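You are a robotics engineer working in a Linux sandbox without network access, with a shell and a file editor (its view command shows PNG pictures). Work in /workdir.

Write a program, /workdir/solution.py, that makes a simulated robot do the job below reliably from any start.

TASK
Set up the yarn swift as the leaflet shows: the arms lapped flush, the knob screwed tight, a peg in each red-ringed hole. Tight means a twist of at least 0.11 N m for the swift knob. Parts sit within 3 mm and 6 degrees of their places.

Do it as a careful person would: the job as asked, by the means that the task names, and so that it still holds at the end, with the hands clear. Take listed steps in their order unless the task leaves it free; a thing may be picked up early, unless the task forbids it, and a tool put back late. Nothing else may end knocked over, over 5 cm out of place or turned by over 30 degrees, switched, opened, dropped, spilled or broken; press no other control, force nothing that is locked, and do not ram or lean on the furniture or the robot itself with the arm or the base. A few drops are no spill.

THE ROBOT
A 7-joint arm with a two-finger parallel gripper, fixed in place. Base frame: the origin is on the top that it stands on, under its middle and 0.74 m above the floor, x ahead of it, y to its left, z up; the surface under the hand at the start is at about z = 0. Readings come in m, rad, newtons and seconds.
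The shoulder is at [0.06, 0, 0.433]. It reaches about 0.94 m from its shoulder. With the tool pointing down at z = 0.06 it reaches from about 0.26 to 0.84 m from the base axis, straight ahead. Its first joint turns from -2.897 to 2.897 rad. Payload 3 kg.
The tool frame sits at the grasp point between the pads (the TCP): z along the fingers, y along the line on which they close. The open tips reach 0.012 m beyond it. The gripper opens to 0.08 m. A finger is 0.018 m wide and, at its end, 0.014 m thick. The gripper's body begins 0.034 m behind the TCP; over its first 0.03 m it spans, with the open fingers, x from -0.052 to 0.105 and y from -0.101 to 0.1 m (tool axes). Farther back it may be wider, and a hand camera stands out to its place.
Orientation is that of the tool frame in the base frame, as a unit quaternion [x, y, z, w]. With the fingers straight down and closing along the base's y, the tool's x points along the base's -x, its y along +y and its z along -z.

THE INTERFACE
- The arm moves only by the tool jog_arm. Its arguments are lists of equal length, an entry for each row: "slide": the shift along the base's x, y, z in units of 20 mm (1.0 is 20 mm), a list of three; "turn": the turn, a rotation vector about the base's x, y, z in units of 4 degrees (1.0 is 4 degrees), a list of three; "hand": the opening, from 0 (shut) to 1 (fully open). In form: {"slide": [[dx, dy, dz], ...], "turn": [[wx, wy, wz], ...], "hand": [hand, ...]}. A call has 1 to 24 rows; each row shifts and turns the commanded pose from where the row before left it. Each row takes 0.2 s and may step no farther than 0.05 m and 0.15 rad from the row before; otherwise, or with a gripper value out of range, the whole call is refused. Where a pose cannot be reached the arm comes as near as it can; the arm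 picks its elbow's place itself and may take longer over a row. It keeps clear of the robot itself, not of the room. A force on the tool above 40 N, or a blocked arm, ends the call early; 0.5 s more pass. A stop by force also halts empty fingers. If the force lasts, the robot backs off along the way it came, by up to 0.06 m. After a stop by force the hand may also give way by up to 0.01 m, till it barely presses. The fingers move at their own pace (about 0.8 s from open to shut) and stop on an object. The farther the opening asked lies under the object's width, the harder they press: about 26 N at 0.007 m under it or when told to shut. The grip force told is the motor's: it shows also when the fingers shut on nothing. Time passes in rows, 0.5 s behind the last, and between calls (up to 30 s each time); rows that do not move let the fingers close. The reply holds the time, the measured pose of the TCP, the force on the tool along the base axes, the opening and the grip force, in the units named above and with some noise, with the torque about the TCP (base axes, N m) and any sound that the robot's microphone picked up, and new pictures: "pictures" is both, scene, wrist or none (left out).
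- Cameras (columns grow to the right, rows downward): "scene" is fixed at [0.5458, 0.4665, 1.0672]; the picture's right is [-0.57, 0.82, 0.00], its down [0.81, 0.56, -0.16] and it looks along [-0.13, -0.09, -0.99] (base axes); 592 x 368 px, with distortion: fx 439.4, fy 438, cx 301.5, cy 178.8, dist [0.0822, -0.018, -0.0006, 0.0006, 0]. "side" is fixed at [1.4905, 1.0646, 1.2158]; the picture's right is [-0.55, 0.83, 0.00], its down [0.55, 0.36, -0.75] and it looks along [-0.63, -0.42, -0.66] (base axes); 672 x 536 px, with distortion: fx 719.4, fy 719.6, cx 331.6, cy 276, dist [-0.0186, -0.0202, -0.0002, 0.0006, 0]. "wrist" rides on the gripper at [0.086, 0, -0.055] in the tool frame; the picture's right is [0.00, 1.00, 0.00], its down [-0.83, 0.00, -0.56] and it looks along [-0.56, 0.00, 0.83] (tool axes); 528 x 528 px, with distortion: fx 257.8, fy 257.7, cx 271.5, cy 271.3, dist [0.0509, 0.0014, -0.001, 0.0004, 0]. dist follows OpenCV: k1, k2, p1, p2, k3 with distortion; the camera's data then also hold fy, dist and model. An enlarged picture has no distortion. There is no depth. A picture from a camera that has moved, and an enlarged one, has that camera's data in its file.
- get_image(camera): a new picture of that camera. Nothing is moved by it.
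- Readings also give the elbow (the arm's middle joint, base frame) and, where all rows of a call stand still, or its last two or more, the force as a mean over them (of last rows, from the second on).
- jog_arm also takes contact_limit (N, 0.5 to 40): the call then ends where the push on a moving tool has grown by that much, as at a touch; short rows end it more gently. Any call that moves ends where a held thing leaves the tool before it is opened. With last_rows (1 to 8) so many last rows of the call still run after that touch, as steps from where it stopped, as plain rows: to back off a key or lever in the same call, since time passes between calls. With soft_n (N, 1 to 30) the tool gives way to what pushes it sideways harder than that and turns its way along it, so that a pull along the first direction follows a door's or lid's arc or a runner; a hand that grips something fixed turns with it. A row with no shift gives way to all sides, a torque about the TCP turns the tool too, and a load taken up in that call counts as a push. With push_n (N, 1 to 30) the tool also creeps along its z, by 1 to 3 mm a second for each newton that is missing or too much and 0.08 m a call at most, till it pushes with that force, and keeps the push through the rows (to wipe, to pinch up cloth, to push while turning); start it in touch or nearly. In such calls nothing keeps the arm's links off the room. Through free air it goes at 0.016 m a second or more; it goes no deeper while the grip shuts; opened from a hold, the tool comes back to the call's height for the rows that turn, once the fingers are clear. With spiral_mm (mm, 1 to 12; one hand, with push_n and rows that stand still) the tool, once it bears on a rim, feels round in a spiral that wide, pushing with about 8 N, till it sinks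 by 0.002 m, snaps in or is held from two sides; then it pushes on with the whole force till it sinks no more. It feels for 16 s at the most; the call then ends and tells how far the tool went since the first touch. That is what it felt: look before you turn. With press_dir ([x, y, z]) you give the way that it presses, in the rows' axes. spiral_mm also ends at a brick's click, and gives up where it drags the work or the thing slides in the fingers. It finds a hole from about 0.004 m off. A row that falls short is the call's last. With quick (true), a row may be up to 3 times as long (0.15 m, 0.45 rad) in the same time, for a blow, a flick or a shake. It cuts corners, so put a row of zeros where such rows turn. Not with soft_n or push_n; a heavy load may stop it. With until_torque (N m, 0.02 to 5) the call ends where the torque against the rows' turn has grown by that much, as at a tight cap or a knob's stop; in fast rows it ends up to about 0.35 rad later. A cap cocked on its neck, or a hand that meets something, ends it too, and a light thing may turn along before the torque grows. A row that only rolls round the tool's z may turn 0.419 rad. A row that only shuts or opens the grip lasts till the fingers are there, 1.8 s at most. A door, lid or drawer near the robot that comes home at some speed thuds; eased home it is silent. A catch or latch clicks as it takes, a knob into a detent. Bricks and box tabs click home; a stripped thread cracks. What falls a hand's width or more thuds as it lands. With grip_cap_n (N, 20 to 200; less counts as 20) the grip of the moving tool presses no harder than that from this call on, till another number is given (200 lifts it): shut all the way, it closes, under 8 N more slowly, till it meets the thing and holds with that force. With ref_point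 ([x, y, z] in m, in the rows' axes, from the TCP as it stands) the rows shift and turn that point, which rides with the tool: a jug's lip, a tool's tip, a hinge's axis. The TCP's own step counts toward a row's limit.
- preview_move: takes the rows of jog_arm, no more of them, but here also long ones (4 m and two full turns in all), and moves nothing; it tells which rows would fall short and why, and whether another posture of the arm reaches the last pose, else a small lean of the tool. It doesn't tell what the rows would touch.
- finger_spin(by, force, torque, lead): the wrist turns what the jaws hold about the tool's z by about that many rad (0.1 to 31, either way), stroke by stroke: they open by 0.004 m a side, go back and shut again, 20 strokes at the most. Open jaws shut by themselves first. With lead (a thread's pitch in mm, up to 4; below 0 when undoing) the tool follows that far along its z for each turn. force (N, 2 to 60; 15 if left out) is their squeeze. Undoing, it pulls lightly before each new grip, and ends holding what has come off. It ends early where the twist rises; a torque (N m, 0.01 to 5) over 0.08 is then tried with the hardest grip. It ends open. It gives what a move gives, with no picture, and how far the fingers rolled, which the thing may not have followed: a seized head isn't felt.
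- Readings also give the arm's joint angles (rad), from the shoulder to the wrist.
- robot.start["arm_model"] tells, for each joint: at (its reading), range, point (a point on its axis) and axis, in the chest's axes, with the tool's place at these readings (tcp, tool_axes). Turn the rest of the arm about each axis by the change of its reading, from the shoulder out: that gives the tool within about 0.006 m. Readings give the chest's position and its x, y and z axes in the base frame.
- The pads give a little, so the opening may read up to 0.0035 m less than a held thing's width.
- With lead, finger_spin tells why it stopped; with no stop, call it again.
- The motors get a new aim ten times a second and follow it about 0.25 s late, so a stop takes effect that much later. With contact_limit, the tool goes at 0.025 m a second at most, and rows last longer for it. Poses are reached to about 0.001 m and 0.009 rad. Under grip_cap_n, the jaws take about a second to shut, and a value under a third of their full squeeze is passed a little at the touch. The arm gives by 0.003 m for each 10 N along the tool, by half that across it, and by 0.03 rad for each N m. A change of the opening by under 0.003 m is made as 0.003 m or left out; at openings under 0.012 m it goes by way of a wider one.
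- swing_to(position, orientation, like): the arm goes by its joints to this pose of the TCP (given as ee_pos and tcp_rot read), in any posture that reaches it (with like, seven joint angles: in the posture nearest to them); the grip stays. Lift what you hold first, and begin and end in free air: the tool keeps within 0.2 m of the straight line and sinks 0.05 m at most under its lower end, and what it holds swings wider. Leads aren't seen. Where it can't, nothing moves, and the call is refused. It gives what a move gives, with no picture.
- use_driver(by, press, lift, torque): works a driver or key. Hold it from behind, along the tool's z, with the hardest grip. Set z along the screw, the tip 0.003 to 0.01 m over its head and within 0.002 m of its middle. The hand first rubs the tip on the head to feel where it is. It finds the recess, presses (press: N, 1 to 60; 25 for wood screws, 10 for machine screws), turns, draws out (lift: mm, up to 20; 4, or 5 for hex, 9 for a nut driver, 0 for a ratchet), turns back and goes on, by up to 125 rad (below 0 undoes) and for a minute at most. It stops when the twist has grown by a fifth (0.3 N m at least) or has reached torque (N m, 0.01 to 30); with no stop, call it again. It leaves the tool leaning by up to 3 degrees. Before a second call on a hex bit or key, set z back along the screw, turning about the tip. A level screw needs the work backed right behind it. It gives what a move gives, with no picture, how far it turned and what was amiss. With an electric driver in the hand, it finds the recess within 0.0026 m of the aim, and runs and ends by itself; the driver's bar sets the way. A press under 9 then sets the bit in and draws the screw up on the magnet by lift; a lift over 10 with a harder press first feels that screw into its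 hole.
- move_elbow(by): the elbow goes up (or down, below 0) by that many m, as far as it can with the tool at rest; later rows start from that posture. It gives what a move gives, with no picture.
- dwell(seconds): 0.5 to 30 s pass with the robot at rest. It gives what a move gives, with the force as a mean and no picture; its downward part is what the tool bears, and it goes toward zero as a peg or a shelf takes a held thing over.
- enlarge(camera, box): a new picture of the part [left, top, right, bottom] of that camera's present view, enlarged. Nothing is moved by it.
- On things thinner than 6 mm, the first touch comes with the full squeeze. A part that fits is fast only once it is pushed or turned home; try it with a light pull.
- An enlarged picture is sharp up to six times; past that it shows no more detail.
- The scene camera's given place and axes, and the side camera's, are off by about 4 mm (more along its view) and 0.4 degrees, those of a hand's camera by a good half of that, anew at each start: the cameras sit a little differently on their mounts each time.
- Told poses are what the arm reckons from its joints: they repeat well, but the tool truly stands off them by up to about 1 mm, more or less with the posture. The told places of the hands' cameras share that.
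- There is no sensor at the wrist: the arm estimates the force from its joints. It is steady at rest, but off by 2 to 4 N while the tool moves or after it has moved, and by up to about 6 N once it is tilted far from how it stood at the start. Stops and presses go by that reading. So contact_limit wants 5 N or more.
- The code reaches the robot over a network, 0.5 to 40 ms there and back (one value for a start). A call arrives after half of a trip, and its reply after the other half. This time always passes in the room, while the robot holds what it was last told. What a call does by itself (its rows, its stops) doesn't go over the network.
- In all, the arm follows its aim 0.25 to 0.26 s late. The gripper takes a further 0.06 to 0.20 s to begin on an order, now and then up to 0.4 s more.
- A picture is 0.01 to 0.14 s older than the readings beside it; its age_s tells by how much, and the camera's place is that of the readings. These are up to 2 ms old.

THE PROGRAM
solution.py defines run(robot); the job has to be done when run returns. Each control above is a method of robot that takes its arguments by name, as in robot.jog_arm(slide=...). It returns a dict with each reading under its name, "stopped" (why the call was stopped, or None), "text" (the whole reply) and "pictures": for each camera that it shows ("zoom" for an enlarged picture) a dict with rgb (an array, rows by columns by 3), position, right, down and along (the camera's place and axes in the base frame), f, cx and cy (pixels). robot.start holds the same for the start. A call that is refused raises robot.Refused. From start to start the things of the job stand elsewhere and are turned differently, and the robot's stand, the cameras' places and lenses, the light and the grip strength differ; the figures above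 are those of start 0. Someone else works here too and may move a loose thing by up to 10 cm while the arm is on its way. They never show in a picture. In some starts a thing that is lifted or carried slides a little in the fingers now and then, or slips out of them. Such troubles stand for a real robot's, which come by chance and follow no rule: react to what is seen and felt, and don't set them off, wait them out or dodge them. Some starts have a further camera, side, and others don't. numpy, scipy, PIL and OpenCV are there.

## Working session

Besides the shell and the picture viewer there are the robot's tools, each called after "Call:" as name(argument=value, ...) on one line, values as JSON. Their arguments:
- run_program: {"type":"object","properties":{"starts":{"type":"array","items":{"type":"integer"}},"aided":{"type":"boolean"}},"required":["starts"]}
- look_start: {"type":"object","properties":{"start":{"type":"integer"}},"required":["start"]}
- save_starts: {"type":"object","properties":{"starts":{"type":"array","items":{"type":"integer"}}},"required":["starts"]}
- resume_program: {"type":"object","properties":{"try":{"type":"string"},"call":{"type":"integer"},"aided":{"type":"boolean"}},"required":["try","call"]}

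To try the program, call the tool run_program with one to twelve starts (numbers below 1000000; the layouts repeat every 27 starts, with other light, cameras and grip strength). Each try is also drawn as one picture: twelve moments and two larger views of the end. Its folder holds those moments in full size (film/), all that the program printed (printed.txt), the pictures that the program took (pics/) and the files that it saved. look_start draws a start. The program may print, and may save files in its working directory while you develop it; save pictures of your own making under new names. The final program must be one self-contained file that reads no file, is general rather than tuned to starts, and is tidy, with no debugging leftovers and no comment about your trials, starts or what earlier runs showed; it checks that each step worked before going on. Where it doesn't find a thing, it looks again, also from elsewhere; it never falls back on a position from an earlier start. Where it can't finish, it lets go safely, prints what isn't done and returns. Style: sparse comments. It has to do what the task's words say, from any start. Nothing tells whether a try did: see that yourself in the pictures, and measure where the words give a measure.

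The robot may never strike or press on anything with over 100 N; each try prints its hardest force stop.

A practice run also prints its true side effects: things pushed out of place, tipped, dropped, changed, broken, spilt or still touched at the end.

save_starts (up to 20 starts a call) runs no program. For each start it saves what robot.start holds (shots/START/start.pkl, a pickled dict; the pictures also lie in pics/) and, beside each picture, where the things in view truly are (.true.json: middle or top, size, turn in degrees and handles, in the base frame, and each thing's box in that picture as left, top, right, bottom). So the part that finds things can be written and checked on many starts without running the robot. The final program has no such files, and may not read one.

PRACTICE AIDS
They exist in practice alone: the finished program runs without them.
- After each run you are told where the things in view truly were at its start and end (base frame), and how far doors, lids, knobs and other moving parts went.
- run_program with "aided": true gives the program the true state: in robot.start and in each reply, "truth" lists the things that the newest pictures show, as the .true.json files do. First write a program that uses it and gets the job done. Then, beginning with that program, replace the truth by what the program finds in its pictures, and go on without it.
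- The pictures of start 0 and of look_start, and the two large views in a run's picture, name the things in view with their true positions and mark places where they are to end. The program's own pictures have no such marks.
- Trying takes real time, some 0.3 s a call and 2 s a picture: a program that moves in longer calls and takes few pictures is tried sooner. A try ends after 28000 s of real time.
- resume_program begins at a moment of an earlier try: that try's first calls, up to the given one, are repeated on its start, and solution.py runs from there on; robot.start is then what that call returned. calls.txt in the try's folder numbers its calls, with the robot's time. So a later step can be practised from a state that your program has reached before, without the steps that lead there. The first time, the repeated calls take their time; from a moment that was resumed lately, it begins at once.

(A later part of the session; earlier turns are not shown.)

Call:
run_program(starts=[1,3,5,6,10,12,14,15,17,18,19,22], aided=true)

```text
start 1: the program ran to its end; ended at 1183 s after 753 calls; force stops 0; side effects: none; picture: runs/036_start1/film.png
truly, at the start (base frame, m): swift foot middle [0.563, 0.069, 0.041], turned -87.0 degrees; thrust ring middle [0.653, 0.329, 0.005], turned 136.0 degrees; swift arm middle [0.346, -0.088, 0.009], turned 123.0 degrees; swift arm middle [0.265, -0.192, 0.009], turned 147.0 degrees; yarn peg middle [0.631, 0.207, 0.057], turned 45.0 degrees; yarn peg middle [0.663, 0.239, 0.057], turned 45.0 degrees; yarn peg middle [0.695, 0.271, 0.057], turned 45.0 degrees; yarn peg middle [0.726, 0.303, 0.057], turned 45.0 degrees; swift knob middle [0.717, 0.17, 0.014], turned 177.0 degrees
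truly, at the end (base frame, m): swift foot middle [0.558, 0.072, 0.041], turned -88.0 degrees; thrust ring middle [0.558, 0.072, 0.045], turned 128.0 degrees; swift arm middle [0.557, 0.071, 0.058], turned 173.0 degrees; swift arm middle [0.558, 0.071, 0.058], turned 83.0 degrees; yarn peg middle [0.541, -0.068, 0.1], turned 98.0 degrees; yarn peg middle [0.575, 0.21, 0.1], turned 97.0 degrees; yarn peg middle [0.418, 0.088, 0.1], turned -1.0 degrees; yarn peg middle [0.696, 0.054, 0.1], turned -2.0 degrees; swift knob middle [0.558, 0.072, 0.082], turned 179.0 degrees

start 3: the program ran to its end; ended at 730 s after 497 calls; force stops 0; side effects: none; picture: runs/036_start3/film.png
truly, at the start (base frame, m): swift foot middle [0.484, 0.024, 0.041], turned 153.0 degrees; thrust ring middle [0.696, 0.033, 0.005], turned -50.0 degrees; swift arm middle [0.36, -0.183, 0.009], turned -31.0 degrees; swift arm middle [0.225, -0.25, 0.009], turned 140.0 degrees; yarn peg middle [0.631, 0.136, 0.057], turned 45.0 degrees; yarn peg middle [0.663, 0.168, 0.057], turned 45.0 degrees; yarn peg middle [0.695, 0.2, 0.057], turned 45.0 degrees; yarn peg middle [0.727, 0.232, 0.057], turned 45.0 degrees; swift knob middle [0.689, -0.064, 0.014], turned 159.0 degrees; leaflet middle [0.323, 0.265, 0.133], turned 56.0 degrees
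truly, at the end (base frame, m): swift foot middle [0.484, 0.024, 0.041], turned 153.0 degrees; thrust ring middle [0.485, 0.024, 0.045], turned -50.0 degrees; swift arm middle [0.484, 0.024, 0.058], turned -81.0 degrees; swift arm middle [0.225, -0.25, 0.009], turned 140.0 degrees; yarn peg middle [0.631, 0.136, 0.057], turned 45.0 degrees; yarn peg middle [0.663, 0.168, 0.057], turned 45.0 degrees; yarn peg middle [0.695, 0.2, 0.057], turned 45.0 degrees; yarn peg middle [0.727, 0.232, 0.057], turned 45.0 degrees; swift knob middle [0.689, -0.064, 0.014], turned 159.0 degrees
Trouble('the lower arm is nowhere to be seen')

start 5: the program ran to its end; ended at 979 s after 558 calls; force stops 0; side effects: none; picture: runs/036_start5/film.png
truly, at the start (base frame, m): 
truly, at the end (base frame, m): swift foot middle [0.456, 0.257, 0.041], turned -51.0 degrees; thrust ring middle [0.456, 0.257, 0.045], turned -177.0 degrees; swift arm middle [0.457, 0.257, 0.058], turned -135.0 degrees; swift arm middle [0.456, 0.257, 0.058], turned -45.0 degrees; yarn peg middle [0.357, 0.158, 0.1], turned -134.0 degrees; yarn peg middle [0.556, 0.356, 0.1], turned -165.0 degrees; yarn peg middle [0.555, 0.157, 0.1], turned 133.0 degrees; yarn peg middle [0.358, 0.356, 0.1], turned -151.0 degrees; swift knob middle [0.456, 0.257, 0.082], turned 160.0 degrees; leaflet middle [0.442, 0.025, 0.133], turned 176.0 degrees

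start 6: the program ran to its end; ended at 812 s after 449 calls; force stops 0; side effects: none; picture: runs/036_start6/film.png
truly, at the start (base frame, m): swift foot middle [0.564, 0.127, 0.041], turned -172.0 degrees; thrust ring middle [0.735, 0.036, 0.005], turned -151.0 degrees; swift arm middle [0.657, -0.177, 0.009], turned 80.0 degrees; swift arm middle [0.742, -0.364, 0.009], turned -146.0 degrees; yarn peg middle [0.43, 0.065, 0.057], turned 135.0 degrees; yarn peg middle [0.398, 0.097, 0.057], turned 135.0 degrees; yarn peg middle [0.366, 0.129, 0.057], turned 135.0 degrees; yarn peg middle [0.334, 0.161, 0.057], turned 135.0 degrees; swift knob middle [0.504, -0.079, 0.014], turned 176.0 degrees; lantern cane middle [0.227, 0.326, 0.047], turned 135.0 degrees; lantern cane middle [0.254, 0.353, 0.047], turned 135.0 degrees; lantern cane middle [0.2, 0.299, 0.047], turned 135.0 degrees; lantern cane middle [0.281, 0.38, 0.047], turned 135.0 degrees; lantern cane middle [0.173, 0.272, 0.047], turned 135.0 degrees; lantern cane middle [0.308, 0.407, 0.047], turned 135.0 degrees
truly, at the end (base frame, m): swift foot middle [0.563, 0.127, 0.041], turned -172.0 degrees; thrust ring middle [0.563, 0.127, 0.045], turned -162.0 degrees; swift arm middle [0.563, 0.127, 0.058], turned 52.0 degrees; swift arm middle [0.563, 0.127, 0.058], turned -38.0 degrees; yarn peg middle [0.477, 0.017, 0.1], turned 46.0 degrees; yarn peg middle [0.649, 0.238, 0.1], turned -134.0 degrees; yarn peg middle [0.673, 0.041, 0.1], turned 136.0 degrees; yarn peg middle [0.452, 0.213, 0.1], turned 136.0 degrees; swift knob middle [0.563, 0.127, 0.082], turned 179.0 degrees; lantern cane middle [0.281, 0.38, 0.047], turned 135.0 degrees; lantern cane middle [0.308,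 0.407, 0.047], turned 135.0 degrees; lantern cane middle [0.254, 0.353, 0.047], turned 135.0 degrees; lantern cane middle [0.227, 0.326, 0.047], turned 135.0 degrees; lantern cane middle [0.2, 0.299, 0.047], turned 135.0 degrees; lantern cane middle [0.173, 0.272, 0.047], turned 135.0 degrees

start 10: the program ran to its end; ended at 859 s after 500 calls; force stops 0; side effects: none; picture: runs/036_start10/film.png
truly, at the start (base frame, m): 
truly, at the end (base frame, m): swift foot middle [0.383, 0.29, 0.041], turned 178.0 degrees; thrust ring middle [0.383, 0.29, 0.045], turned 53.0 degrees; swift arm middle [0.383, 0.29, 0.058], turned 155.0 degrees; swift arm middle [0.383, 0.29, 0.058], turned -115.0 degrees; yarn peg middle [0.51, 0.231, 0.1], turned 153.0 degrees; yarn peg middle [0.256, 0.349, 0.1], turned 150.0 degrees; yarn peg middle [0.324, 0.163, 0.1], turned -85.0 degrees; yarn peg middle [0.441, 0.417, 0.1], turned 65.0 degrees; swift knob middle [0.383, 0.29, 0.082], turned 163.0 degrees; leaflet middle [0.116, 0.393, 0.133], turned 100.0 degrees

start 12: the program ran to its end; ended at 839 s after 484 calls; force stops 0; side effects: none; picture: runs/036_start12/film.png
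truly, at the start (base frame, m): swift foot middle [0.597, -0.101, 0.041], turned 39.0 degrees; thrust ring middle [0.472, 0.121, 0.005], turned 31.0 degrees; swift arm middle [0.387, -0.144, 0.009], turned 112.0 degrees; swift arm middle [0.227, -0.277, 0.009], turned 149.0 degrees; yarn peg middle [0.631, 0.136, 0.057], turned 45.0 degrees; yarn peg middle [0.663, 0.168, 0.057], turned 45.0 degrees; yarn peg middle [0.695, 0.2, 0.057], turned 45.0 degrees; yarn peg middle [0.727, 0.232, 0.057], turned 45.0 degrees; swift knob middle [0.776, 0.096, 0.014], turned -151.0 degrees; leaflet middle [0.309, 0.248, 0.133], turned 56.0 degrees; potted geranium middle [0.113, 0.537, 0.11], turned -45.0 degrees
truly, at the end (base frame, m): swift foot middle [0.597, -0.102, 0.041], turned 39.0 degrees; thrust ring middle [0.597, -0.102, 0.045], turned 13.0 degrees; swift arm middle [0.596, -0.102, 0.058], turned 121.0 degrees; swift arm middle [0.596, -0.102, 0.058], turned -149.0 degrees; yarn peg middle [0.667, -0.223, 0.1], turned 127.0 degrees; yarn peg middle [0.525, 0.019, 0.1], turned 104.0 degrees; yarn peg middle [0.717, -0.03, 0.1], turned 22.0 degrees; yarn peg middle [0.476, -0.174, 0.1], turned 45.0 degrees; swift knob middle [0.597, -0.102, 0.082], turned -151.0 degrees

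start 14: the program ran to its end; ended at 703 s after 389 calls; force stops 0; side effects: none; picture: runs/036_start14/film.png
truly, at the start (base frame, m): swift foot middle [0.268, 0.365, 0.041], turned -158.0 degrees; thrust ring middle [0.409, 0.386, 0.005], turned 68.0 degrees; swift arm middle [0.297, 0.171, 0.009], turned -171.0 degrees; swift arm middle [0.317, 0.042, 0.009], turned -174.0 degrees; yarn peg middle [0.3, 0.593, 0.057], turned 90.0 degrees; yarn peg middle [0.3, 0.638, 0.057], turned 90.0 degrees; yarn peg middle [0.3, 0.683, 0.057], turned 90.0 degrees; yarn peg middle [0.3, 0.728, 0.057], turned 90.0 degrees; swift knob middle [0.411, 0.654, 0.014], turned -90.0 degrees; leaflet middle [0.033, 0.456, 0.133], turned 89.0 degrees
truly, at the end (base frame, m): swift foot middle [0.267, 0.364, 0.041], turned -159.0 degrees; thrust ring middle [0.268, 0.365, 0.045], turned 78.0 degrees; swift arm middle [0.268, 0.364, 0.058], turned -136.0 degrees; swift arm middle [0.268, 0.364, 0.058], turned -46.0 degrees; yarn peg middle [0.167, 0.267, 0.1], turned -137.0 degrees; yarn peg middle [0.368, 0.462, 0.1], turned 44.0 degrees; yarn peg middle [0.365, 0.264, 0.1], turned 133.0 degrees; yarn peg middle [0.17, 0.465, 0.1], turned 93.0 degrees; swift knob middle [0.267, 0.364, 0.082], turned -92.0 degrees; leaflet middle [0.033, 0.456, 0.133], turned 89.0 degrees

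start 15: the program ran to its end; ended at 765 s after 528 calls; force stops 0; side effects: none; picture: runs/036_start15/film.png
truly, at the start (base frame, m): swift foot middle [0.392, 0.361, 0.041], turned -127.0 degrees; thrust ring middle [0.242, 0.419, 0.005], turned 38.0 degrees; swift arm middle [0.644, 0.345, 0.009], turned 109.0 degrees; swift arm middle [0.803, 0.275, 0.009], turned -77.0 degrees; yarn peg middle [0.207, 0.3, 0.057], turned -180.0 degrees; yarn peg middle [0.162, 0.3, 0.057], turned -180.0 degrees; yarn peg middle [0.117, 0.3, 0.057], turned -180.0 degrees; yarn peg middle [0.072, 0.3, 0.057], turned -180.0 degrees; swift knob middle [0.112, 0.382, 0.014], turned -92.0 degrees; lantern cane middle [-0.12, 0.379, 0.047], turned -180.0 degrees; lantern cane middle [-0.12, 0.417, 0.047], turned -180.0 degrees; lantern cane middle [-0.12, 0.341, 0.047], turned -180.0 degrees; lantern cane middle [-0.12, 0.455, 0.047], turned -180.0 degrees; lantern cane middle [-0.12, 0.303, 0.047], turned -180.0 degrees; lantern cane middle [-0.12, 0.265, 0.047], turned -180.0 degrees; knurled nut middle [-0.21, 0.28, 0.009], turned -180.0 degrees
truly, at the end (base frame, m): swift foot middle [0.392, 0.361, 0.041], turned -127.0 degrees; thrust ring middle [0.392, 0.362, 0.045], turned 25.0 degrees; swift arm middle [0.392, 0.361, 0.058], turned 81.0 degrees; swift arm middle [0.392, 0.361, 0.058], turned -11.0 degrees; yarn peg middle [0.207, 0.3, 0.057], turned -180.0 degrees; yarn peg middle [0.162, 0.3, 0.057], turned -180.0 degrees; yarn peg middle [0.117, 0.3, 0.057], turned -180.0 degrees; yarn peg middle [0.072, 0.3, 0.057], turned -180.0 degrees; swift knob middle [0.112, 0.382, 0.014], turned -92.0 degrees; carved bird middle [0.295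, -0.801, 0.002], turned 112.0 degrees; potted geranium middle [0.29, -0.35, 0.11], turned 90.0 degrees
Trouble('the upper arm is nowhere to be seen')

start 17: the program ran to its end; ended at 784 s after 441 calls; force stops 0; side effects: none; picture: runs/036_start17/film.png
truly, at the start (base frame, m): 
truly, at the end (base frame, m): swift foot middle [0.629, -0.004, 0.041], turned -139.0 degrees; thrust ring middle [0.629, -0.004, 0.045], turned 126.0 degrees; swift arm middle [0.628, -0.003, 0.058], turned -159.0 degrees; swift arm middle [0.628, -0.004, 0.058], turned -69.0 degrees; yarn peg middle [0.498, -0.054, 0.1], turned 29.0 degrees; yarn peg middle [0.759, 0.048, 0.1], turned 27.0 degrees; yarn peg middle [0.679, -0.134, 0.1], turned 106.0 degrees; yarn peg middle [0.577, 0.127, 0.1], turned 136.0 degrees; swift knob middle [0.629, -0.004, 0.082], turned -164.0 degrees

start 18: the program ran to its end; ended at 1460 s after 726 calls; force stops 3, the hardest at 40 N; side effects: none; picture: runs/036_start18/film.png
truly, at the start (base frame, m): swift foot middle [0.443, 0.384, 0.041], turned -130.0 degrees; thrust ring middle [0.39, 0.195, 0.005], turned -73.0 degrees; swift arm middle [0.675, 0.342, 0.009], turned -73.0 degrees; swift arm middle [0.815, 0.263, 0.009], turned -86.0 degrees; yarn peg middle [0.207, 0.3, 0.057], turned -180.0 degrees; yarn peg middle [0.162, 0.3, 0.057], turned -180.0 degrees; yarn peg middle [0.117, 0.3, 0.057], turned -180.0 degrees; yarn peg middle [0.072, 0.3, 0.057], turned -180.0 degrees; swift knob middle [0.258, 0.391, 0.014], turned 79.0 degrees; leaflet middle [0.436, -0.001, 0.133], turned 171.0 degrees
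truly, at the end (base frame, m): swift foot middle [0.443, 0.384, 0.041], turned -131.0 degrees; thrust ring middle [0.443, 0.384, 0.045], turned -83.0 degrees; swift arm middle [0.443, 0.384, 0.058], turned -109.0 degrees; swift arm middle [0.443, 0.384, 0.058], turned -19.0 degrees; yarn peg middle [0.398, 0.251, 0.1], turned -109.0 degrees; yarn peg middle [0.488, 0.516, 0.1], turned -138.0 degrees; yarn peg middle [0.576, 0.339, 0.1], turned 120.0 degrees; yarn peg middle [0.31, 0.428, 0.1], turned 90.0 degrees; swift knob middle [0.443, 0.384, 0.082], turned 73.0 degrees

start 19: the program ran to its end; ended at 881 s after 504 calls; force stops 0; side effects: none; picture: runs/036_start19/film.png
truly, at the start (base frame, m): swift foot middle [0.704, -0.095, 0.041], turned 127.0 degrees; thrust ring middle [0.606, 0.046, 0.005], turned -9.0 degrees; swift arm middle [0.695, -0.307, 0.009], turned -139.0 degrees; swift arm middle [0.822, -0.325, 0.009], turned -135.0 degrees; yarn peg middle [0.43, 0.065, 0.057], turned 135.0 degrees; yarn peg middle [0.398, 0.097, 0.057], turned 135.0 degrees; yarn peg middle [0.366, 0.129, 0.057], turned 135.0 degrees; yarn peg middle [0.334, 0.161, 0.057], turned 135.0 degrees; swift knob middle [0.489, -0.019, 0.014], turned 172.0 degrees; lantern cane middle [0.281, 0.38, 0.047], turned 135.0 degrees; lantern cane middle [0.308, 0.407, 0.047], turned 135.0 degrees; lantern cane middle [0.254, 0.353, 0.047], turned 135.0 degrees; lantern cane middle [0.227, 0.326, 0.047], turned 135.0 degrees; lantern cane middle [0.2, 0.299, 0.047], turned 135.0 degrees; lantern cane middle [0.173, 0.272, 0.047], turned 135.0 degrees; lantern ring middle [0.191, 0.474, 0.007], turned 135.0 degrees
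truly, at the end (base frame, m): swift foot middle [0.704, -0.095, 0.041], turned 127.0 degrees; thrust ring middle [0.704, -0.095, 0.045], turned -4.0 degrees; swift arm middle [0.703, -0.095, 0.058], turned -157.0 degrees; swift arm middle [0.704, -0.095, 0.058], turned -66.0 degrees; yarn peg middle [0.575, -0.15, 0.1], turned 28.0 degrees; yarn peg middle [0.832, -0.04, 0.1], turned 33.0 degrees; yarn peg middle [0.76, -0.223, 0.1], turned 102.0 degrees; yarn peg middle [0.647, 0.034, 0.1], turned 133.0 degrees; swift knob middle [0.704, -0.095, 0.082], turned 173.0 degrees

start 22: the program ran to its end; ended at 695 s after 497 calls; force stops 0; side effects: none; picture: runs/036_start22/film.png
truly, at the start (base frame, m): swift foot middle [0.333, 0.249, 0.041], turned 135.0 degrees; thrust ring middle [0.502, 0.28, 0.005], turned 70.0 degrees; swift arm middle [0.652, 0.311, 0.009], turned -112.0 degrees; swift arm middle [0.787, 0.279, 0.009], turned -89.0 degrees; yarn peg middle [0.207, 0.3, 0.057], turned -180.0 degrees; yarn peg middle [0.162, 0.3, 0.057], turned -180.0 degrees; yarn peg middle [0.117, 0.3, 0.057], turned -180.0 degrees; yarn peg middle [0.072, 0.3, 0.057], turned -180.0 degrees; swift knob middle [0.383, 0.4, 0.014], turned -58.0 degrees; leaflet middle [0.44, -0.019, 0.133], turned -180.0 degrees
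truly, at the end (base frame, m): swift foot middle [0.333, 0.249, 0.041], turned 135.0 degrees; thrust ring middle [0.333, 0.25, 0.045], turned 82.0 degrees; swift arm middle [0.332, 0.249, 0.058], turned -118.0 degrees; swift arm middle [0.332, 0.25, 0.062], turned -28.0 degrees; yarn peg middle [0.203, 0.294, 0.058], turned 179.0 degrees; yarn peg middle [0.162, 0.3, 0.057], turned -180.0 degrees; yarn peg middle [0.117, 0.3, 0.057], turned -180.0 degrees; yarn peg middle [0.072, 0.3, 0.057], turned -180.0 degrees; swift knob middle [0.383, 0.4, 0.014], turned -58.0 degrees; carved bird middle [0.295, -0.801, 0.002], turned 112.0 degrees; potted geranium middle [0.29, -0.35, 0.11], turned 90.0 degrees
Trouble('the upper arm is nowhere to be seen')
```

```bash
cd /workdir/dev; python3 st.py 036 | sed 's/no-identify#[0-9]* /x/g'; for s in 3 15 22; do echo == $s; grep -B2 -A9 forced ../runs/036_start$s/log.txt | cut -c1-200 | tail -12; done
```

```text
036_start1 |ring#45 |lower arm#85 |upper arm#122 SLID#149[22.9 -0. 32.1;30.2] |knob#166 DROP#192[0.562, 0.07, 0.107] MOVED(swift foot)#199 SLID#202[-0.7 0.1 30.7;0.2] |peg 4#219 |peg 3#253 |peg 2#287 DROP#307[0.574, 0.211, 0.154] SLID#312[-6.9 -0.4 101.2;5.9] SLID#316[2.4 -1. 103.2;-2.] wipe_off(peg 2)#326 |peg 1#334 DROP#349[0.63, 0.207, 0.21] find(peg 1)#354 |peg 1#392 find(peg 1)#406 find(peg 1)#453 find(peg 1)#498 find(peg 1)#545 find(peg 1)#590 find(peg 1)#635 find(peg 1)#683 calls 753 t 1183.0 cpu 151
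036_start10 |ring#42 |lower arm#81 |upper arm#123 |knob#167 DROP#190[0.383, 0.288, 0.116] find_swift()#205 |knob#209 MOVED(swift foot)#220 |peg 1#234 DROP#250[0.349, 0.541, 0.171] find(peg 1)#255 |peg 1#292 |peg 2#326 SLID#351[-0.5 0.4 76.4;-0.1] wipe_off(peg 2)#357 |peg 3#365 DROP#382[0.348, 0.631, 0.17] find(peg 3)#387 |peg 4#426 |peg 3#461 calls 500 t 859.3 cpu 100
036_start12 |ring#50 DROP#69[0.596, -0.101, 0.11] find_swift()#84 |ring#87 |lower arm#116 |upper arm#153 |knob#197 DROP#215[0.776, 0.096, 0.14] find(knob)#220 |knob#242 |peg 1#274 |peg 2#311 SLID#334[0.1 0.1 77.8;-0.] wipe_off(peg 2)#340 |peg 3#348 DROP#363[0.694, 0.2, 0.169] find(peg 3)#368 |peg 3#407 |peg 4#440 SLID#465[0.5 0.2 77.7;-0.6] wipe_off(peg 4)#471 calls 484 t 839.1 cpu 106
036_start14 |ring#48 |lower arm#87 SLID#114[20.9 -0. 31.6;30.2] |upper arm#130 SLID#157[29.7 0. 21.4;12.7] |knob#174 DROP#191[0.411, 0.654, 0.072] find(knob)#196 |knob#217 |peg 1#248 |peg 2#282 |peg 3#316 |peg 4#350 calls 389 t 703.4 cpu 87
036_start15 find(rack)#47 |ring#54 DROP#71[0.2411, 0.4187, 0.0763] find(ring)#74 |ring#93 |lower arm#131 |upper arm#167 inspect(upper arm)#167 spin_cross()#177 drag(upper arm)#177 inspect(upper arm)#187 DROP#217[0.418, 0.341, 0.13] find_swift()#232 |upper arm#237 no-locate#244 find(upper arm)#245 xxxxxxspin_cross()#327 xxxxxxTrouble: the upper arm is nowhere to be seen Not done: the upper arm is nowhere to be seen. Not fitted: upper arm, knob, peg 1, peg 2, peg 3, peg 4. calls 528 t 764.9 cpu 137
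036_start17 |ring#46 |lower arm#84 |upper arm#127 |knob#169 DROP#193[0.63, -0.004, 0.116] find_swift()#208 |knob#212 |peg 1#240 DROP#255[0.429, 0.065, 0.168] find(peg 1)#260 |peg 1#299 |peg 2#333 |peg 3#367 |peg 4#403 calls 441 t 783.7 cpu 94
036_start18 |ring#44 |lower arm#83 SLID#111[32.1 -0.1 15.5;0.4] |upper arm#122 inspect(upper arm)#122 spin_cross()#131 drag(upper arm)#131 inspect(upper arm)#139 DROP#159[0.7565, 0.2621, 0.0906] find(upper arm)#162 |upper arm#183 |knob#225 MOVED(swift knob)#232 no-locate#234 find(knob)#235 DROP#264[0.301, 0.422, 0.14] find(knob)#269 |knob#291 inspect(knob)#291 spin_cross()#296 drag(knob)#296 inspect(knob)#305 inspect(knob)#308 spin_cross()#311 drag(knob)#311 inspect(knob)#317 inspect(knob)#321 spin_cross()#324 drag(knob)#324 MOVED(swift knob)#328 inspect(knob)#330 no-locate#333 find(knob)#333 inspect(knob)#348 spin_cross()#351 drag(knob)#364 MOVED(swift knob)#373 inspect(knob)#374 no-locate#377 find(knob)#377 inspect(knob)#391 spin_cross()#394 inspect(knob)#402 spin_cross()#405 drag(knob)#405 MOVED(swift knob)#412 inspect(knob)#413 no-locate#416 find(knob)#416 MOVED(swift knob)#441 DROP#441[0.2868, 0.3947, 0.0959] find(knob)#444 |knob#466 inspect(knob)#466 spin_cross()#472 put_down()#489 MOVED(swift knob)#497 find(knob)#499 |knob#513 inspect(knob)#513 spin_cross()#516 |peg 4#572 |peg 3#605 DROP#
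036_start19 |ring#48 |lower arm#85 |upper arm#125 inspect(upper arm)#125 spin_cross()#134 drag(upper arm)#134 inspect(upper arm)#143 DROP#170[0.733, -0.351, 0.148] find(upper arm)#175 |upper arm#195 |knob#236 DROP#252[0.49, -0.019, 0.14] find(knob)#257 |knob#278 |peg 1#309 |peg 2#343 DROP#366[0.832, -0.041, 0.153] SLID#372[-3.2 0.1 99.5;2.3] wipe_off(peg 2)#384 |peg 3#392 DROP#421[0.758, -0.223, 0.145] SLID#432[-2.2 -0.1 93.2;0.7] wipe_off(peg 3)#445 |peg 4#453 DROP#476[0.65, 0.035, 0.154] SLID#482[-4.1 0.5 100.5;3.2] wipe_off(peg 4)#492 calls 504 t 881.2 cpu 126
036_start22 |ring#47 DROP#64[0.501, 0.281, 0.14] find(ring)#69 |ring#89 |lower arm#127 DROP#145[0.664, 0.342, 0.14] find(lower arm)#150 |lower arm#172 SLID#199[32.9 0.1 14.4;0.1] |upper arm#214 DROP#239[0.356, 0.227, 0.13] find_swift()#254 |upper arm#258 no-locate#267 find(upper arm)#268 xxxspin_cross()#316 xxxxxTrouble: the upper arm is nowhere to be seen Not done: the upper arm is nowhere to be seen. Not fitted: upper arm, knob, peg 1, peg 2, peg 3, peg 4. calls 497 t 694.6 cpu 113
036_start3 |ring#50 |lower arm#87 DROP#111[0.481, 0.056, 0.11] find_swift()#127 |lower arm#131 no-locate#138 find(lower arm)#139 xxxxxspin_cross()#213 xxxxxxxxxxxxxTrouble: the lower arm is nowhere to be seen Not done: the lower arm is nowhere to be seen. Not fitted: lower arm, upper arm, knob, peg 1, peg 2, peg 3, peg 4. calls 497 t 729.9 cpu 151
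036_start5 |ring#40 DROP#55[0.172, 0.479, 0.141] find(ring)#60 |ring#81 |lower arm#123 |upper arm#160 DROP#178[0.8025, 0.2949, 0.1071] find(upper arm)#181 |upper arm#209 |knob#252 DROP#269[0.012, 0.458, 0.11] find(knob)#274 |knob#297 |peg 4#334 DROP#349[0.208, 0.3, 0.144] find(peg 4)#354 |peg 4#392 |peg 3#428 |peg 2#475 SLID#500[-0.9 -0.2 77.2;0.2] wipe_off(peg 2)#506 |peg 1#514 SLID#540[-0.8 0.2 77.2;-0.1] wipe_off(peg 1)#546 calls 558 t 978.6 cpu 126
036_start6 |ring#47 DROP#63[0.733, 0.036, 0.14] find(ring)#68 |ring#88 |lower arm#126 |upper arm#168 |knob#214 DROP#229[0.502, -0.079, 0.097] find(knob)#234 |knob#254 MOVED(swift knob)#262 no-locate#264 find(knob)#265 |peg 1#308 |peg 2#342 |peg 3#377 |peg 4#411 calls 449 t 811.5 cpu 106
== 3
 > insert[] #102 t157.9
  measure_held[] #110 -> True [32.5  0.  14.4] up [ 0.5 -0. ] q[0.96] pose [0.4791 0.0564 0.1309 1.7024 0.0041] q3 -0.009
   #111 t0 forced [0.481, 0.056, 0.11] left the tool
Trying again: a part slipped out of the fingers
> track_down['lower arm'] #116 t176.6
 identify['lower arm'] #127 -> True [484.6  23.9  49. ] y98.6 t[0. 0.] up [0. 0. 1.] truth [0.484, 0.024, 0.058] y-81.0 t0 q0.97
> find_swift[] #127 t189.7
 measure_foot[] #131 -> True [484.3  23.6   0. ] y3.4 t[0. 0.] truth [0.484, 0.024, 0.041] y153.0 t0 q[1.0]
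> mount['lower arm'] #131 t196.5
 > pick['lower arm'] #131 t196.5
  plan lower arm 4.3 [ 0.4896 -0.0087  0.0633 -1.4198  0.    ] cpu 1.1
  locate['lower arm'] #138 -> False [484.6  23.9  49. ] y98.6 t[0. 0.] truth [0.484, 0.024, 0.058] y-81.0 t0 q[0.98] pose [ 0.4893 -0.0093  0.1533 -1.4179  0.0037] q3 0.0
== 15
  locate['upper arm'] #207 -> True [775.6 292.9   0. ] y103.5 t[0. 0.] truth [0.776, 0.292, 0.009] y-76.0 t180 q[0.85, 0.91, 0.91] pose [ 0.7832  0.2606  0.0441 -1.3326  0.0022] q3 -0.026
 > insert[] #212 t317.2
   #217 t0 forced [0.418, 0.341, 0.13] left the tool
Trying again: a part slipped out of the fingers
> track_down['upper arm'] #222 t334.1
 identify['upper arm'] #232 -> True [389.9 359.8  52.7] y142.4 t[8.7 7.7] up [0.1517 0.1339 0.9793] truth [0.392, 0.361, 0.058] y53.0 t0 q0.95
> find_swift[] #232 t345.8
 measure_foot[] #236 -> True [391.1 361.4   0. ] y1.1 t[0. 0.] truth [0.392, 0.361, 0.041] y-127.0 t0 q[0.97]
 measure_cross['lower arm'] #237 -> True [391.4 361.4  48.4] y52.5 t[ 0.1 -0.2] truth [0.392, 0.361, 0.058] y53.0 t0 q[0.06, 0.04, 0.05, 0.06, 0.05, 0.06, 0.12, 0.18, 0.9, 0.91, 0.12, 0.08, 0.07, 0.09
> mount['upper arm'] #237 t351.5
 > pick['upper arm'] #237 t351.5
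  plan upper arm 8.1 [0.3651 0.3812 0.0681 2.4849 0.    ] cpu 0.8
== 22
  locate['upper arm'] #227 -> True [787.2 279.5   0. ] y91.2 t[0. 0.] truth [0.787, 0.279, 0.009] y-89.0 t180 q[0.89, 0.93, 0.93] pose [ 0.7881  0.2463  0.0436 -1.551  -0.0015] q3 -0.026
 > insert[] #232 t329.6
   #239 t0 forced [0.356, 0.227, 0.13] left the tool
Trying again: a part slipped out of the fingers
> track_down['upper arm'] #244 t347.7
 identify['upper arm'] #254 -> True [334.9 251.4  53.3] y134.7 t[-9.7 -7.9] up [-0.17   -0.1376  0.9758] truth [0.333, 0.249, 0.058] y-135.0 t0 q0.94
> find_swift[] #254 t359.6
 measure_foot[] #257 -> True [333. 250.   0.] y0.6 t[0. 0.] truth [0.333, 0.249, 0.041] y135.0 t0 q[1.0]
 measure_cross['lower arm'] #258 -> True [332.8 249.2  48.9] y44.8 t[-0.2  0.1] truth [0.333, 0.249, 0.058] y-135.0 t0 q[0.13, 0.12, 0.04, 0.04, 0.04, 0.05, 0.07, 0.12, 0.94, 0.15, 0.09, 0.07, 0.1, 0.
> mount['upper arm'] #258 t364.1
 > pick['upper arm'] #258 t364.1
  plan upper arm 11.2 [ 0.3569  0.2263  0.0681 -0.7907  0.1   ] cpu 0.7
```

```bash
cd /workdir/dev; sed -n '/#349 t0 forced/,$p' ../runs/036_start1/log.txt | grep -v measure_ | cut -c1-200 | head -22; echo; sed -n '/#264 t0 forced/,/#572/p' ../runs/036_start18/log.txt | grep -v "measure_\|> inspect\|> find\|  plan" | sed 's/pose.*//; s/stopped in row/@/' | cut -c1-170 | head -70
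```

```text
   #349 t0 forced [0.63, 0.207, 0.21] left the tool
Trying again: a part slipped out of the fingers
> track_down['peg 1'] #354 t645.9
 > find['peg 1'] #354 t645.9
  identify['peg 1'] #384 -> True [630.7 210.   16.4] y-46.3 t[  0.2 -23.4] up [ 0.0033 -0.4086  0.9127] truth [0.631, 0.19, 0.06] y27.0 t24 q0.89
> find_swift[] #384 t681.5
> mount['peg 1'] #392 t692.2
 > pick['peg 1'] #392 t692.2
  plan peg 1 8.4 [0.6309 0.1838 0.0801 0.1745 0.    ] cpu 3.0
  locate['peg 1'] #399 -> True [631.3 209.8  16.4] y-47.6 t[ -0.3 -23.4] truth [0.631, 0.19, 0.06] y27.0 t24 q[0.88, 0.88] pose [0.6311 0.1843 0.1701 0.1723 0.0018] q3 0.028
  locate['peg 1'] #402 -> True [631.2 209.7  16.4] y-48.1 t[ -0.5 -23.4] truth [0.631, 0.19, 0.06] y27.0 t24 q[0.8, 0.8] pose [0.6315 0.1833 0.1251 0.1723 0.0018] q3 0.024
   #404 t712.2 jog_arm [0.6319, 0.1821, 0.1131] F [0.2, 0.4, -0.8] op 0.0351 stopped in row 6: the force on the tool changed by as much as was asked; the commanded pos []  
  > find['peg 1'] #406 t715.8
   identify['peg 1'] #439 -> True [630.8 209.8  16.2] y-46.2 t[  0.  -22.7] up [ 0.0001 -0.3962  0.9182] truth [0.631, 0.19, 0.06] y27.0 t23 q0.85
  plan peg 1 8.7 [0.6308 0.1844 0.0803 0.1745 0.    ] cpu 2.9
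  locate['peg 1'] #446 -> True [631.1 209.8  16.2] y-47.1 t[ -0.4 -22.7] truth [0.631, 0.19, 0.06] y27.0 t23 q[0.87, 0.87] pose [ 0.6313  0.1841  0.1702  0.1743 -0.006 ] q3 -0.005
  locate['peg 1'] #449 -> True [631.2 209.6  16.2] y-47.2 t[ -0.4 -22.7] truth [0.631, 0.19, 0.06] y27.0 t23 q[0.86, 0.86] pose [0.6302 0.1844 0.126  0.1743 0.004 ] q3 -0.002
   #451 t775.8 jog_arm [0.6318, 0.1832, 0.1135] F [1.0, -1.3, -1.5] op 0.0351 stopped in row 6: the force on the tool changed by as much as was asked; the commanded pos []  
  > find['peg 1'] #453 t779.4
   identify['peg 1'] #485 -> True [630.6 209.9  15.7] y-35.5 t[  0.  -21.6] up [ 0.0007 -0.3764  0.9265] truth [0.631, 0.191, 0.06] y28.0 t22 q0.82
  plan peg 1 8.8 [0.6307 0.1858 0.0803 0.1745 0.    ] cpu 3.1
  locate['peg 1'] #491 -> True [631.  209.8  15.7] y-36.6 t[ -0.4 -21.6] truth [0.631, 0.191, 0.06] y28.0 t22 q[0.87, 0.87] pose [ 0.6306  0.1854  0.1707  0.1743 -0.    ] q3 -0.01

   #264 t0 forced [0.301, 0.422, 0.14] left the tool
Trying again: a part slipped out of the fingers
> track_down['knob'] #269 t414.9
  identify['knob'] #285 -> True [355.9 391.1  26.6] y-146.3 t[0.3 0. ] up [ 0.006   0.0001 -1.    ] truth [0.355, 0.392, 0.014] y37.0 t180 q0.69
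> screw_on[] #291 t445.1
 > pick['knob'] #291 t445.1
   locate['knob'] #296 -> True [354.9 391.6  26.6] y-142.9 t[0.3 0. ] truth [0.355, 0.392, 0.014] y37.0 t180 q[0.91, 0.92] 
  > spin_cross[] #296 t452.3
  > drag['knob'] #296 t452.3
   #303 t488.0 jog_arm [0.3545, 0.3916, 0.0388] F [-0.1, 0.5, 1.7] op 0.0 @ 6: the force on the tool changed by as much as was asked; the commanded pos []  
   #304 t489.4 jog_arm [0.3506, 0.3917, 0.039] F [0.4, 0.7, 0.9] op 0.0 @ 5: the force on the tool passed its limit at 40 N (the readings are from af []  
    locate['knob'] #308 -> True [355.5 390.7  26.6] y-154.8 t[ 0.3 -0. ] truth [0.355, 0.392, 0.014] y37.0 t180 q[0.18, 1.0] 
   locate['knob'] #311 -> True [355.3 390.9  26.6] y-160.5 t[ 0.3 -0.1] truth [0.355, 0.392, 0.014] y37.0 t180 q[0.99, 0.99] 
  > spin_cross[] #311 t498.4
  > drag['knob'] #311 t498.4
   #315 t530.7 jog_arm [0.355, 0.3911, 0.0389] F [0.4, -0.1, 0.5] op 0.0 @ 6: the force on the tool changed by as much as was asked; the commanded pos []  
   #316 t532.2 jog_arm [0.348, 0.3925, 0.0389] F [-1.0, -1.0, 4.5] op 0.0008 @ 5: the force on the tool passed its limit at 40 N (the readings are from af []  
    locate['knob'] #321 -> True [355.4 390.9  26.6] y165.6 t[ 0.2 -0.3] truth [0.355, 0.392, 0.014] y37.0 t180 q[0.08, 0.99] 
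   locate['knob'] #324 -> True [355.6 390.9  26.6] y164.5 t[ 0.2 -0.3] truth [0.355, 0.392, 0.014] y37.0 t180 q[0.99, 0.99] 
  > spin_cross[] #324 t542.1
  > drag['knob'] #324 t542.1
   #327 t574.3 jog_arm [0.3549, 0.3914, 0.0388] F [-0.1, -0.3, 1.3] op 0.0 @ 6: the force on the tool changed by as much as was asked; the commanded pos []  
   #328 MOVED swift knob [0.356, 0.392, 0.013] [0.313, 0.396, 0.016]
    locate['knob'] #333 -> False [245.8 391.   26.6] y164.5 t[ 0.2 -0.3] truth [0.313, 0.396, 0.016] y91.0 t90 q[0.0, 0.0] 
     identify['knob'] #348 -> True [300.1 395.4  17. ] y-0.3 t[57.3 -0.3] up [ 1.     -0.0058  0.    ] truth [0.313, 0.396, 0.016] y91.0 t90 q0.81
   locate['knob'] #351 -> True [300.  395.1  17. ] y0.7 t[57.3  0.7] truth [0.313, 0.396, 0.016] y91.0 t90 q[0.79, 0.79] 
  > spin_cross[] #351 t614.3
  > drag['knob'] #364 t652.0
   #372 t675.8 jog_arm [0.3134, 0.3957, 0.0447] F [-0.6, -0.5, 0.5] op 0.0 @ 6: the force on the tool passed its limit at 40 N (the readings are from af []  
   #373 MOVED swift knob [0.313, 0.396, 0.016] [0.302, 0.396, 0.018]
    locate['knob'] #377 -> False [264.6 395.2  17. ] y0.7 t[57.3  0.7] truth [0.3, 0.396, 0.017] y122.0 t48 q[0.09, 0.12] 
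     identify['knob'] #391 -> True [289.8 396.3   8.6] y-11.5 t[45.1 -2.7] up [ 0.7873 -0.0474  0.6148] truth [0.3, 0.396, 0.017] y122.0 t48 q0.88
   locate['knob'] #394 -> True [290.  396.6   8.6] y-9.3 t[45.2 -1. ] truth [0.3, 0.396, 0.017] y122.0 t48 q[0.87, 0.88] 
  > spin_cross[] #394 t713.5
  locate['knob'] #401 -> True [289.5 396.2   8.6] y-10.9 t[45.1 -2.2] truth [0.3, 0.396, 0.017] y122.0 t48 q[0.96, 0.96] 
   locate['knob'] #405 -> True [289.4 395.9   8.6] y-11.3 t[45.1 -2.6] truth [0.3, 0.396, 0.017] y122.0 t48 q[0.98, 0.98] 
  > spin_cross[] #405 t751.1
  > drag['knob'] #405 t751.1
   #411 t793.3 jog_arm [0.3, 0.3958, 0.0503] F [-0.8, -0.5, 1.9] op 0.0 @ 6: the force on the tool changed by as much as was asked; the commanded pos []  
   #412 MOVED swift knob [0.3, 0.396, 0.017] [0.287, 0.396, 0.014]
    locate['knob'] #416 -> False [259.5 378.4   8.6] y-11.3 t[45.1 -2.6] truth [0.287, 0.396, 0.014] y138.0 t0 q[0.0, 0.0] 
     identify['knob'] #430 -> True [286.9 394.9   0. ] y-0.9 t[0. 0.] up [0. 0. 1.] truth [0.287, 0.396, 0.014] y138.0 t0 q0.93
  locate['knob'] #433 -> True [287.  395.9   0. ] y-2.2 t[0. 0.] truth [0.287, 0.396, 0.014] y138.0 t0 q[0.99, 0.99] 
  locate['knob'] #436 -> True [287.1 395.4   0. ] y-2.4 t[0. 0.] truth [0.287, 0.396, 0.014] y138.0 t0 q[0.97, 0.97] 
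   #441 MOVED swift knob [0.286, 0.396, 0.014] [0.224, 0.428, 0.014]
   #441 t844.8 jog_arm [0.2868, 0.3947, 0.0959] F [0.5, -1.0, 0.1] op 0.0 @ 6: the held thing left the tool; the commanded 
Trying again: a part slipped out of the fingers
> track_down['knob'] #444 t849.4
  identify['knob'] #459 -> True [224.2 427.5  26.7] y178.0 t[-0.6 -0.5] up [-0.0105 -0.008  -0.9999] truth [0.224, 0.428, 0.014] y-17.0 t180 q0.67
> screw_on[] #466 t881.5
 > pick['knob'] #466 t881.5
   locate['knob'] #472 -> True [224.8 427.4  26.7] y174.0 t[-0.6 -0.4] truth [0.224, 0.428, 0.014] y-17.0 t180 q[0.97, 0.97] 
  > spin_cross[] #472 t892.5
  locate['knob'] #481 -> True [224.  427.7  26.7] y173.3 t[-0.6 -0.4] truth [0.224, 0.428, 0.014] y-17.0 t180 q[0.95, 0.95] 
  locate['knob'] #484 -> True [224.  428.   26.7] y173.2 t[-0.6 -0.4] truth [0.224, 0.428, 0.014] y-17.0 t180 q[0.95, 0.95] 
 > insert[] #489 t947.4
 > put_down[] #489 t947.4
   #496 t964.2 jog_arm [0.602, 0.1995, 0.0248] F [1.0, -2.1, 1.6] op 0.0325 @ 24: the force on the tool changed by as much as was asked; the commanded po []  
  > release[] #496 t964.2
   #497 MOVED swift knob [0.6, 0.201, 0.019] [0.602, 0.192, 0.017]
   identify['knob'] #513 -> True [613.9 186.5  16.8] y-103.0 t[-53.6  20.1] up [-0.9361  0.3515  0.0143] truth [0.602, 0.192, 0.017] y70.0 t90 q0.82
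> screw_on[] #513 t987.9
 > pick['knob'] #513 t987.9
   locate['knob'] #516 -> True [614.  187.   16.8] y-102.7 t[-53.7  19.9] truth [0.602, 0.192, 0.017] y70.0 t90 q[0.89, 0.89] 
  > spin_cross[] #516 t998.0
  locate['knob'] #539 -> True [613.9 186.6  16.8] y-103.0 t[-53.6  20.1] truth [0.602, 0.192, 0.017] y70.0 t90 q[0.95, 0.95] 
  locate['knob'] #542 -> True [613.7 186.6  16.8] y-103.2 t[-53.6  20.3] truth [0.602, 0.192, 0.017] y70.0 t90 q[0.8, 0.81] 
 > insert[] #549 t1054.9
   #561 t1070.0 jog_arm [0.4448, 0.3797, 0.0942] F [1.9, -1.6, 0.4] op 0.0328 @ 5: the force on the tool changed by as much as was asked; the commanded pos []  
   #567 t1144.8 finger_spin [0.4432, 0.3836, 0.0933] F [-0.1, -0.4, 1.0] op 0.0515 None [] 19.373 
```

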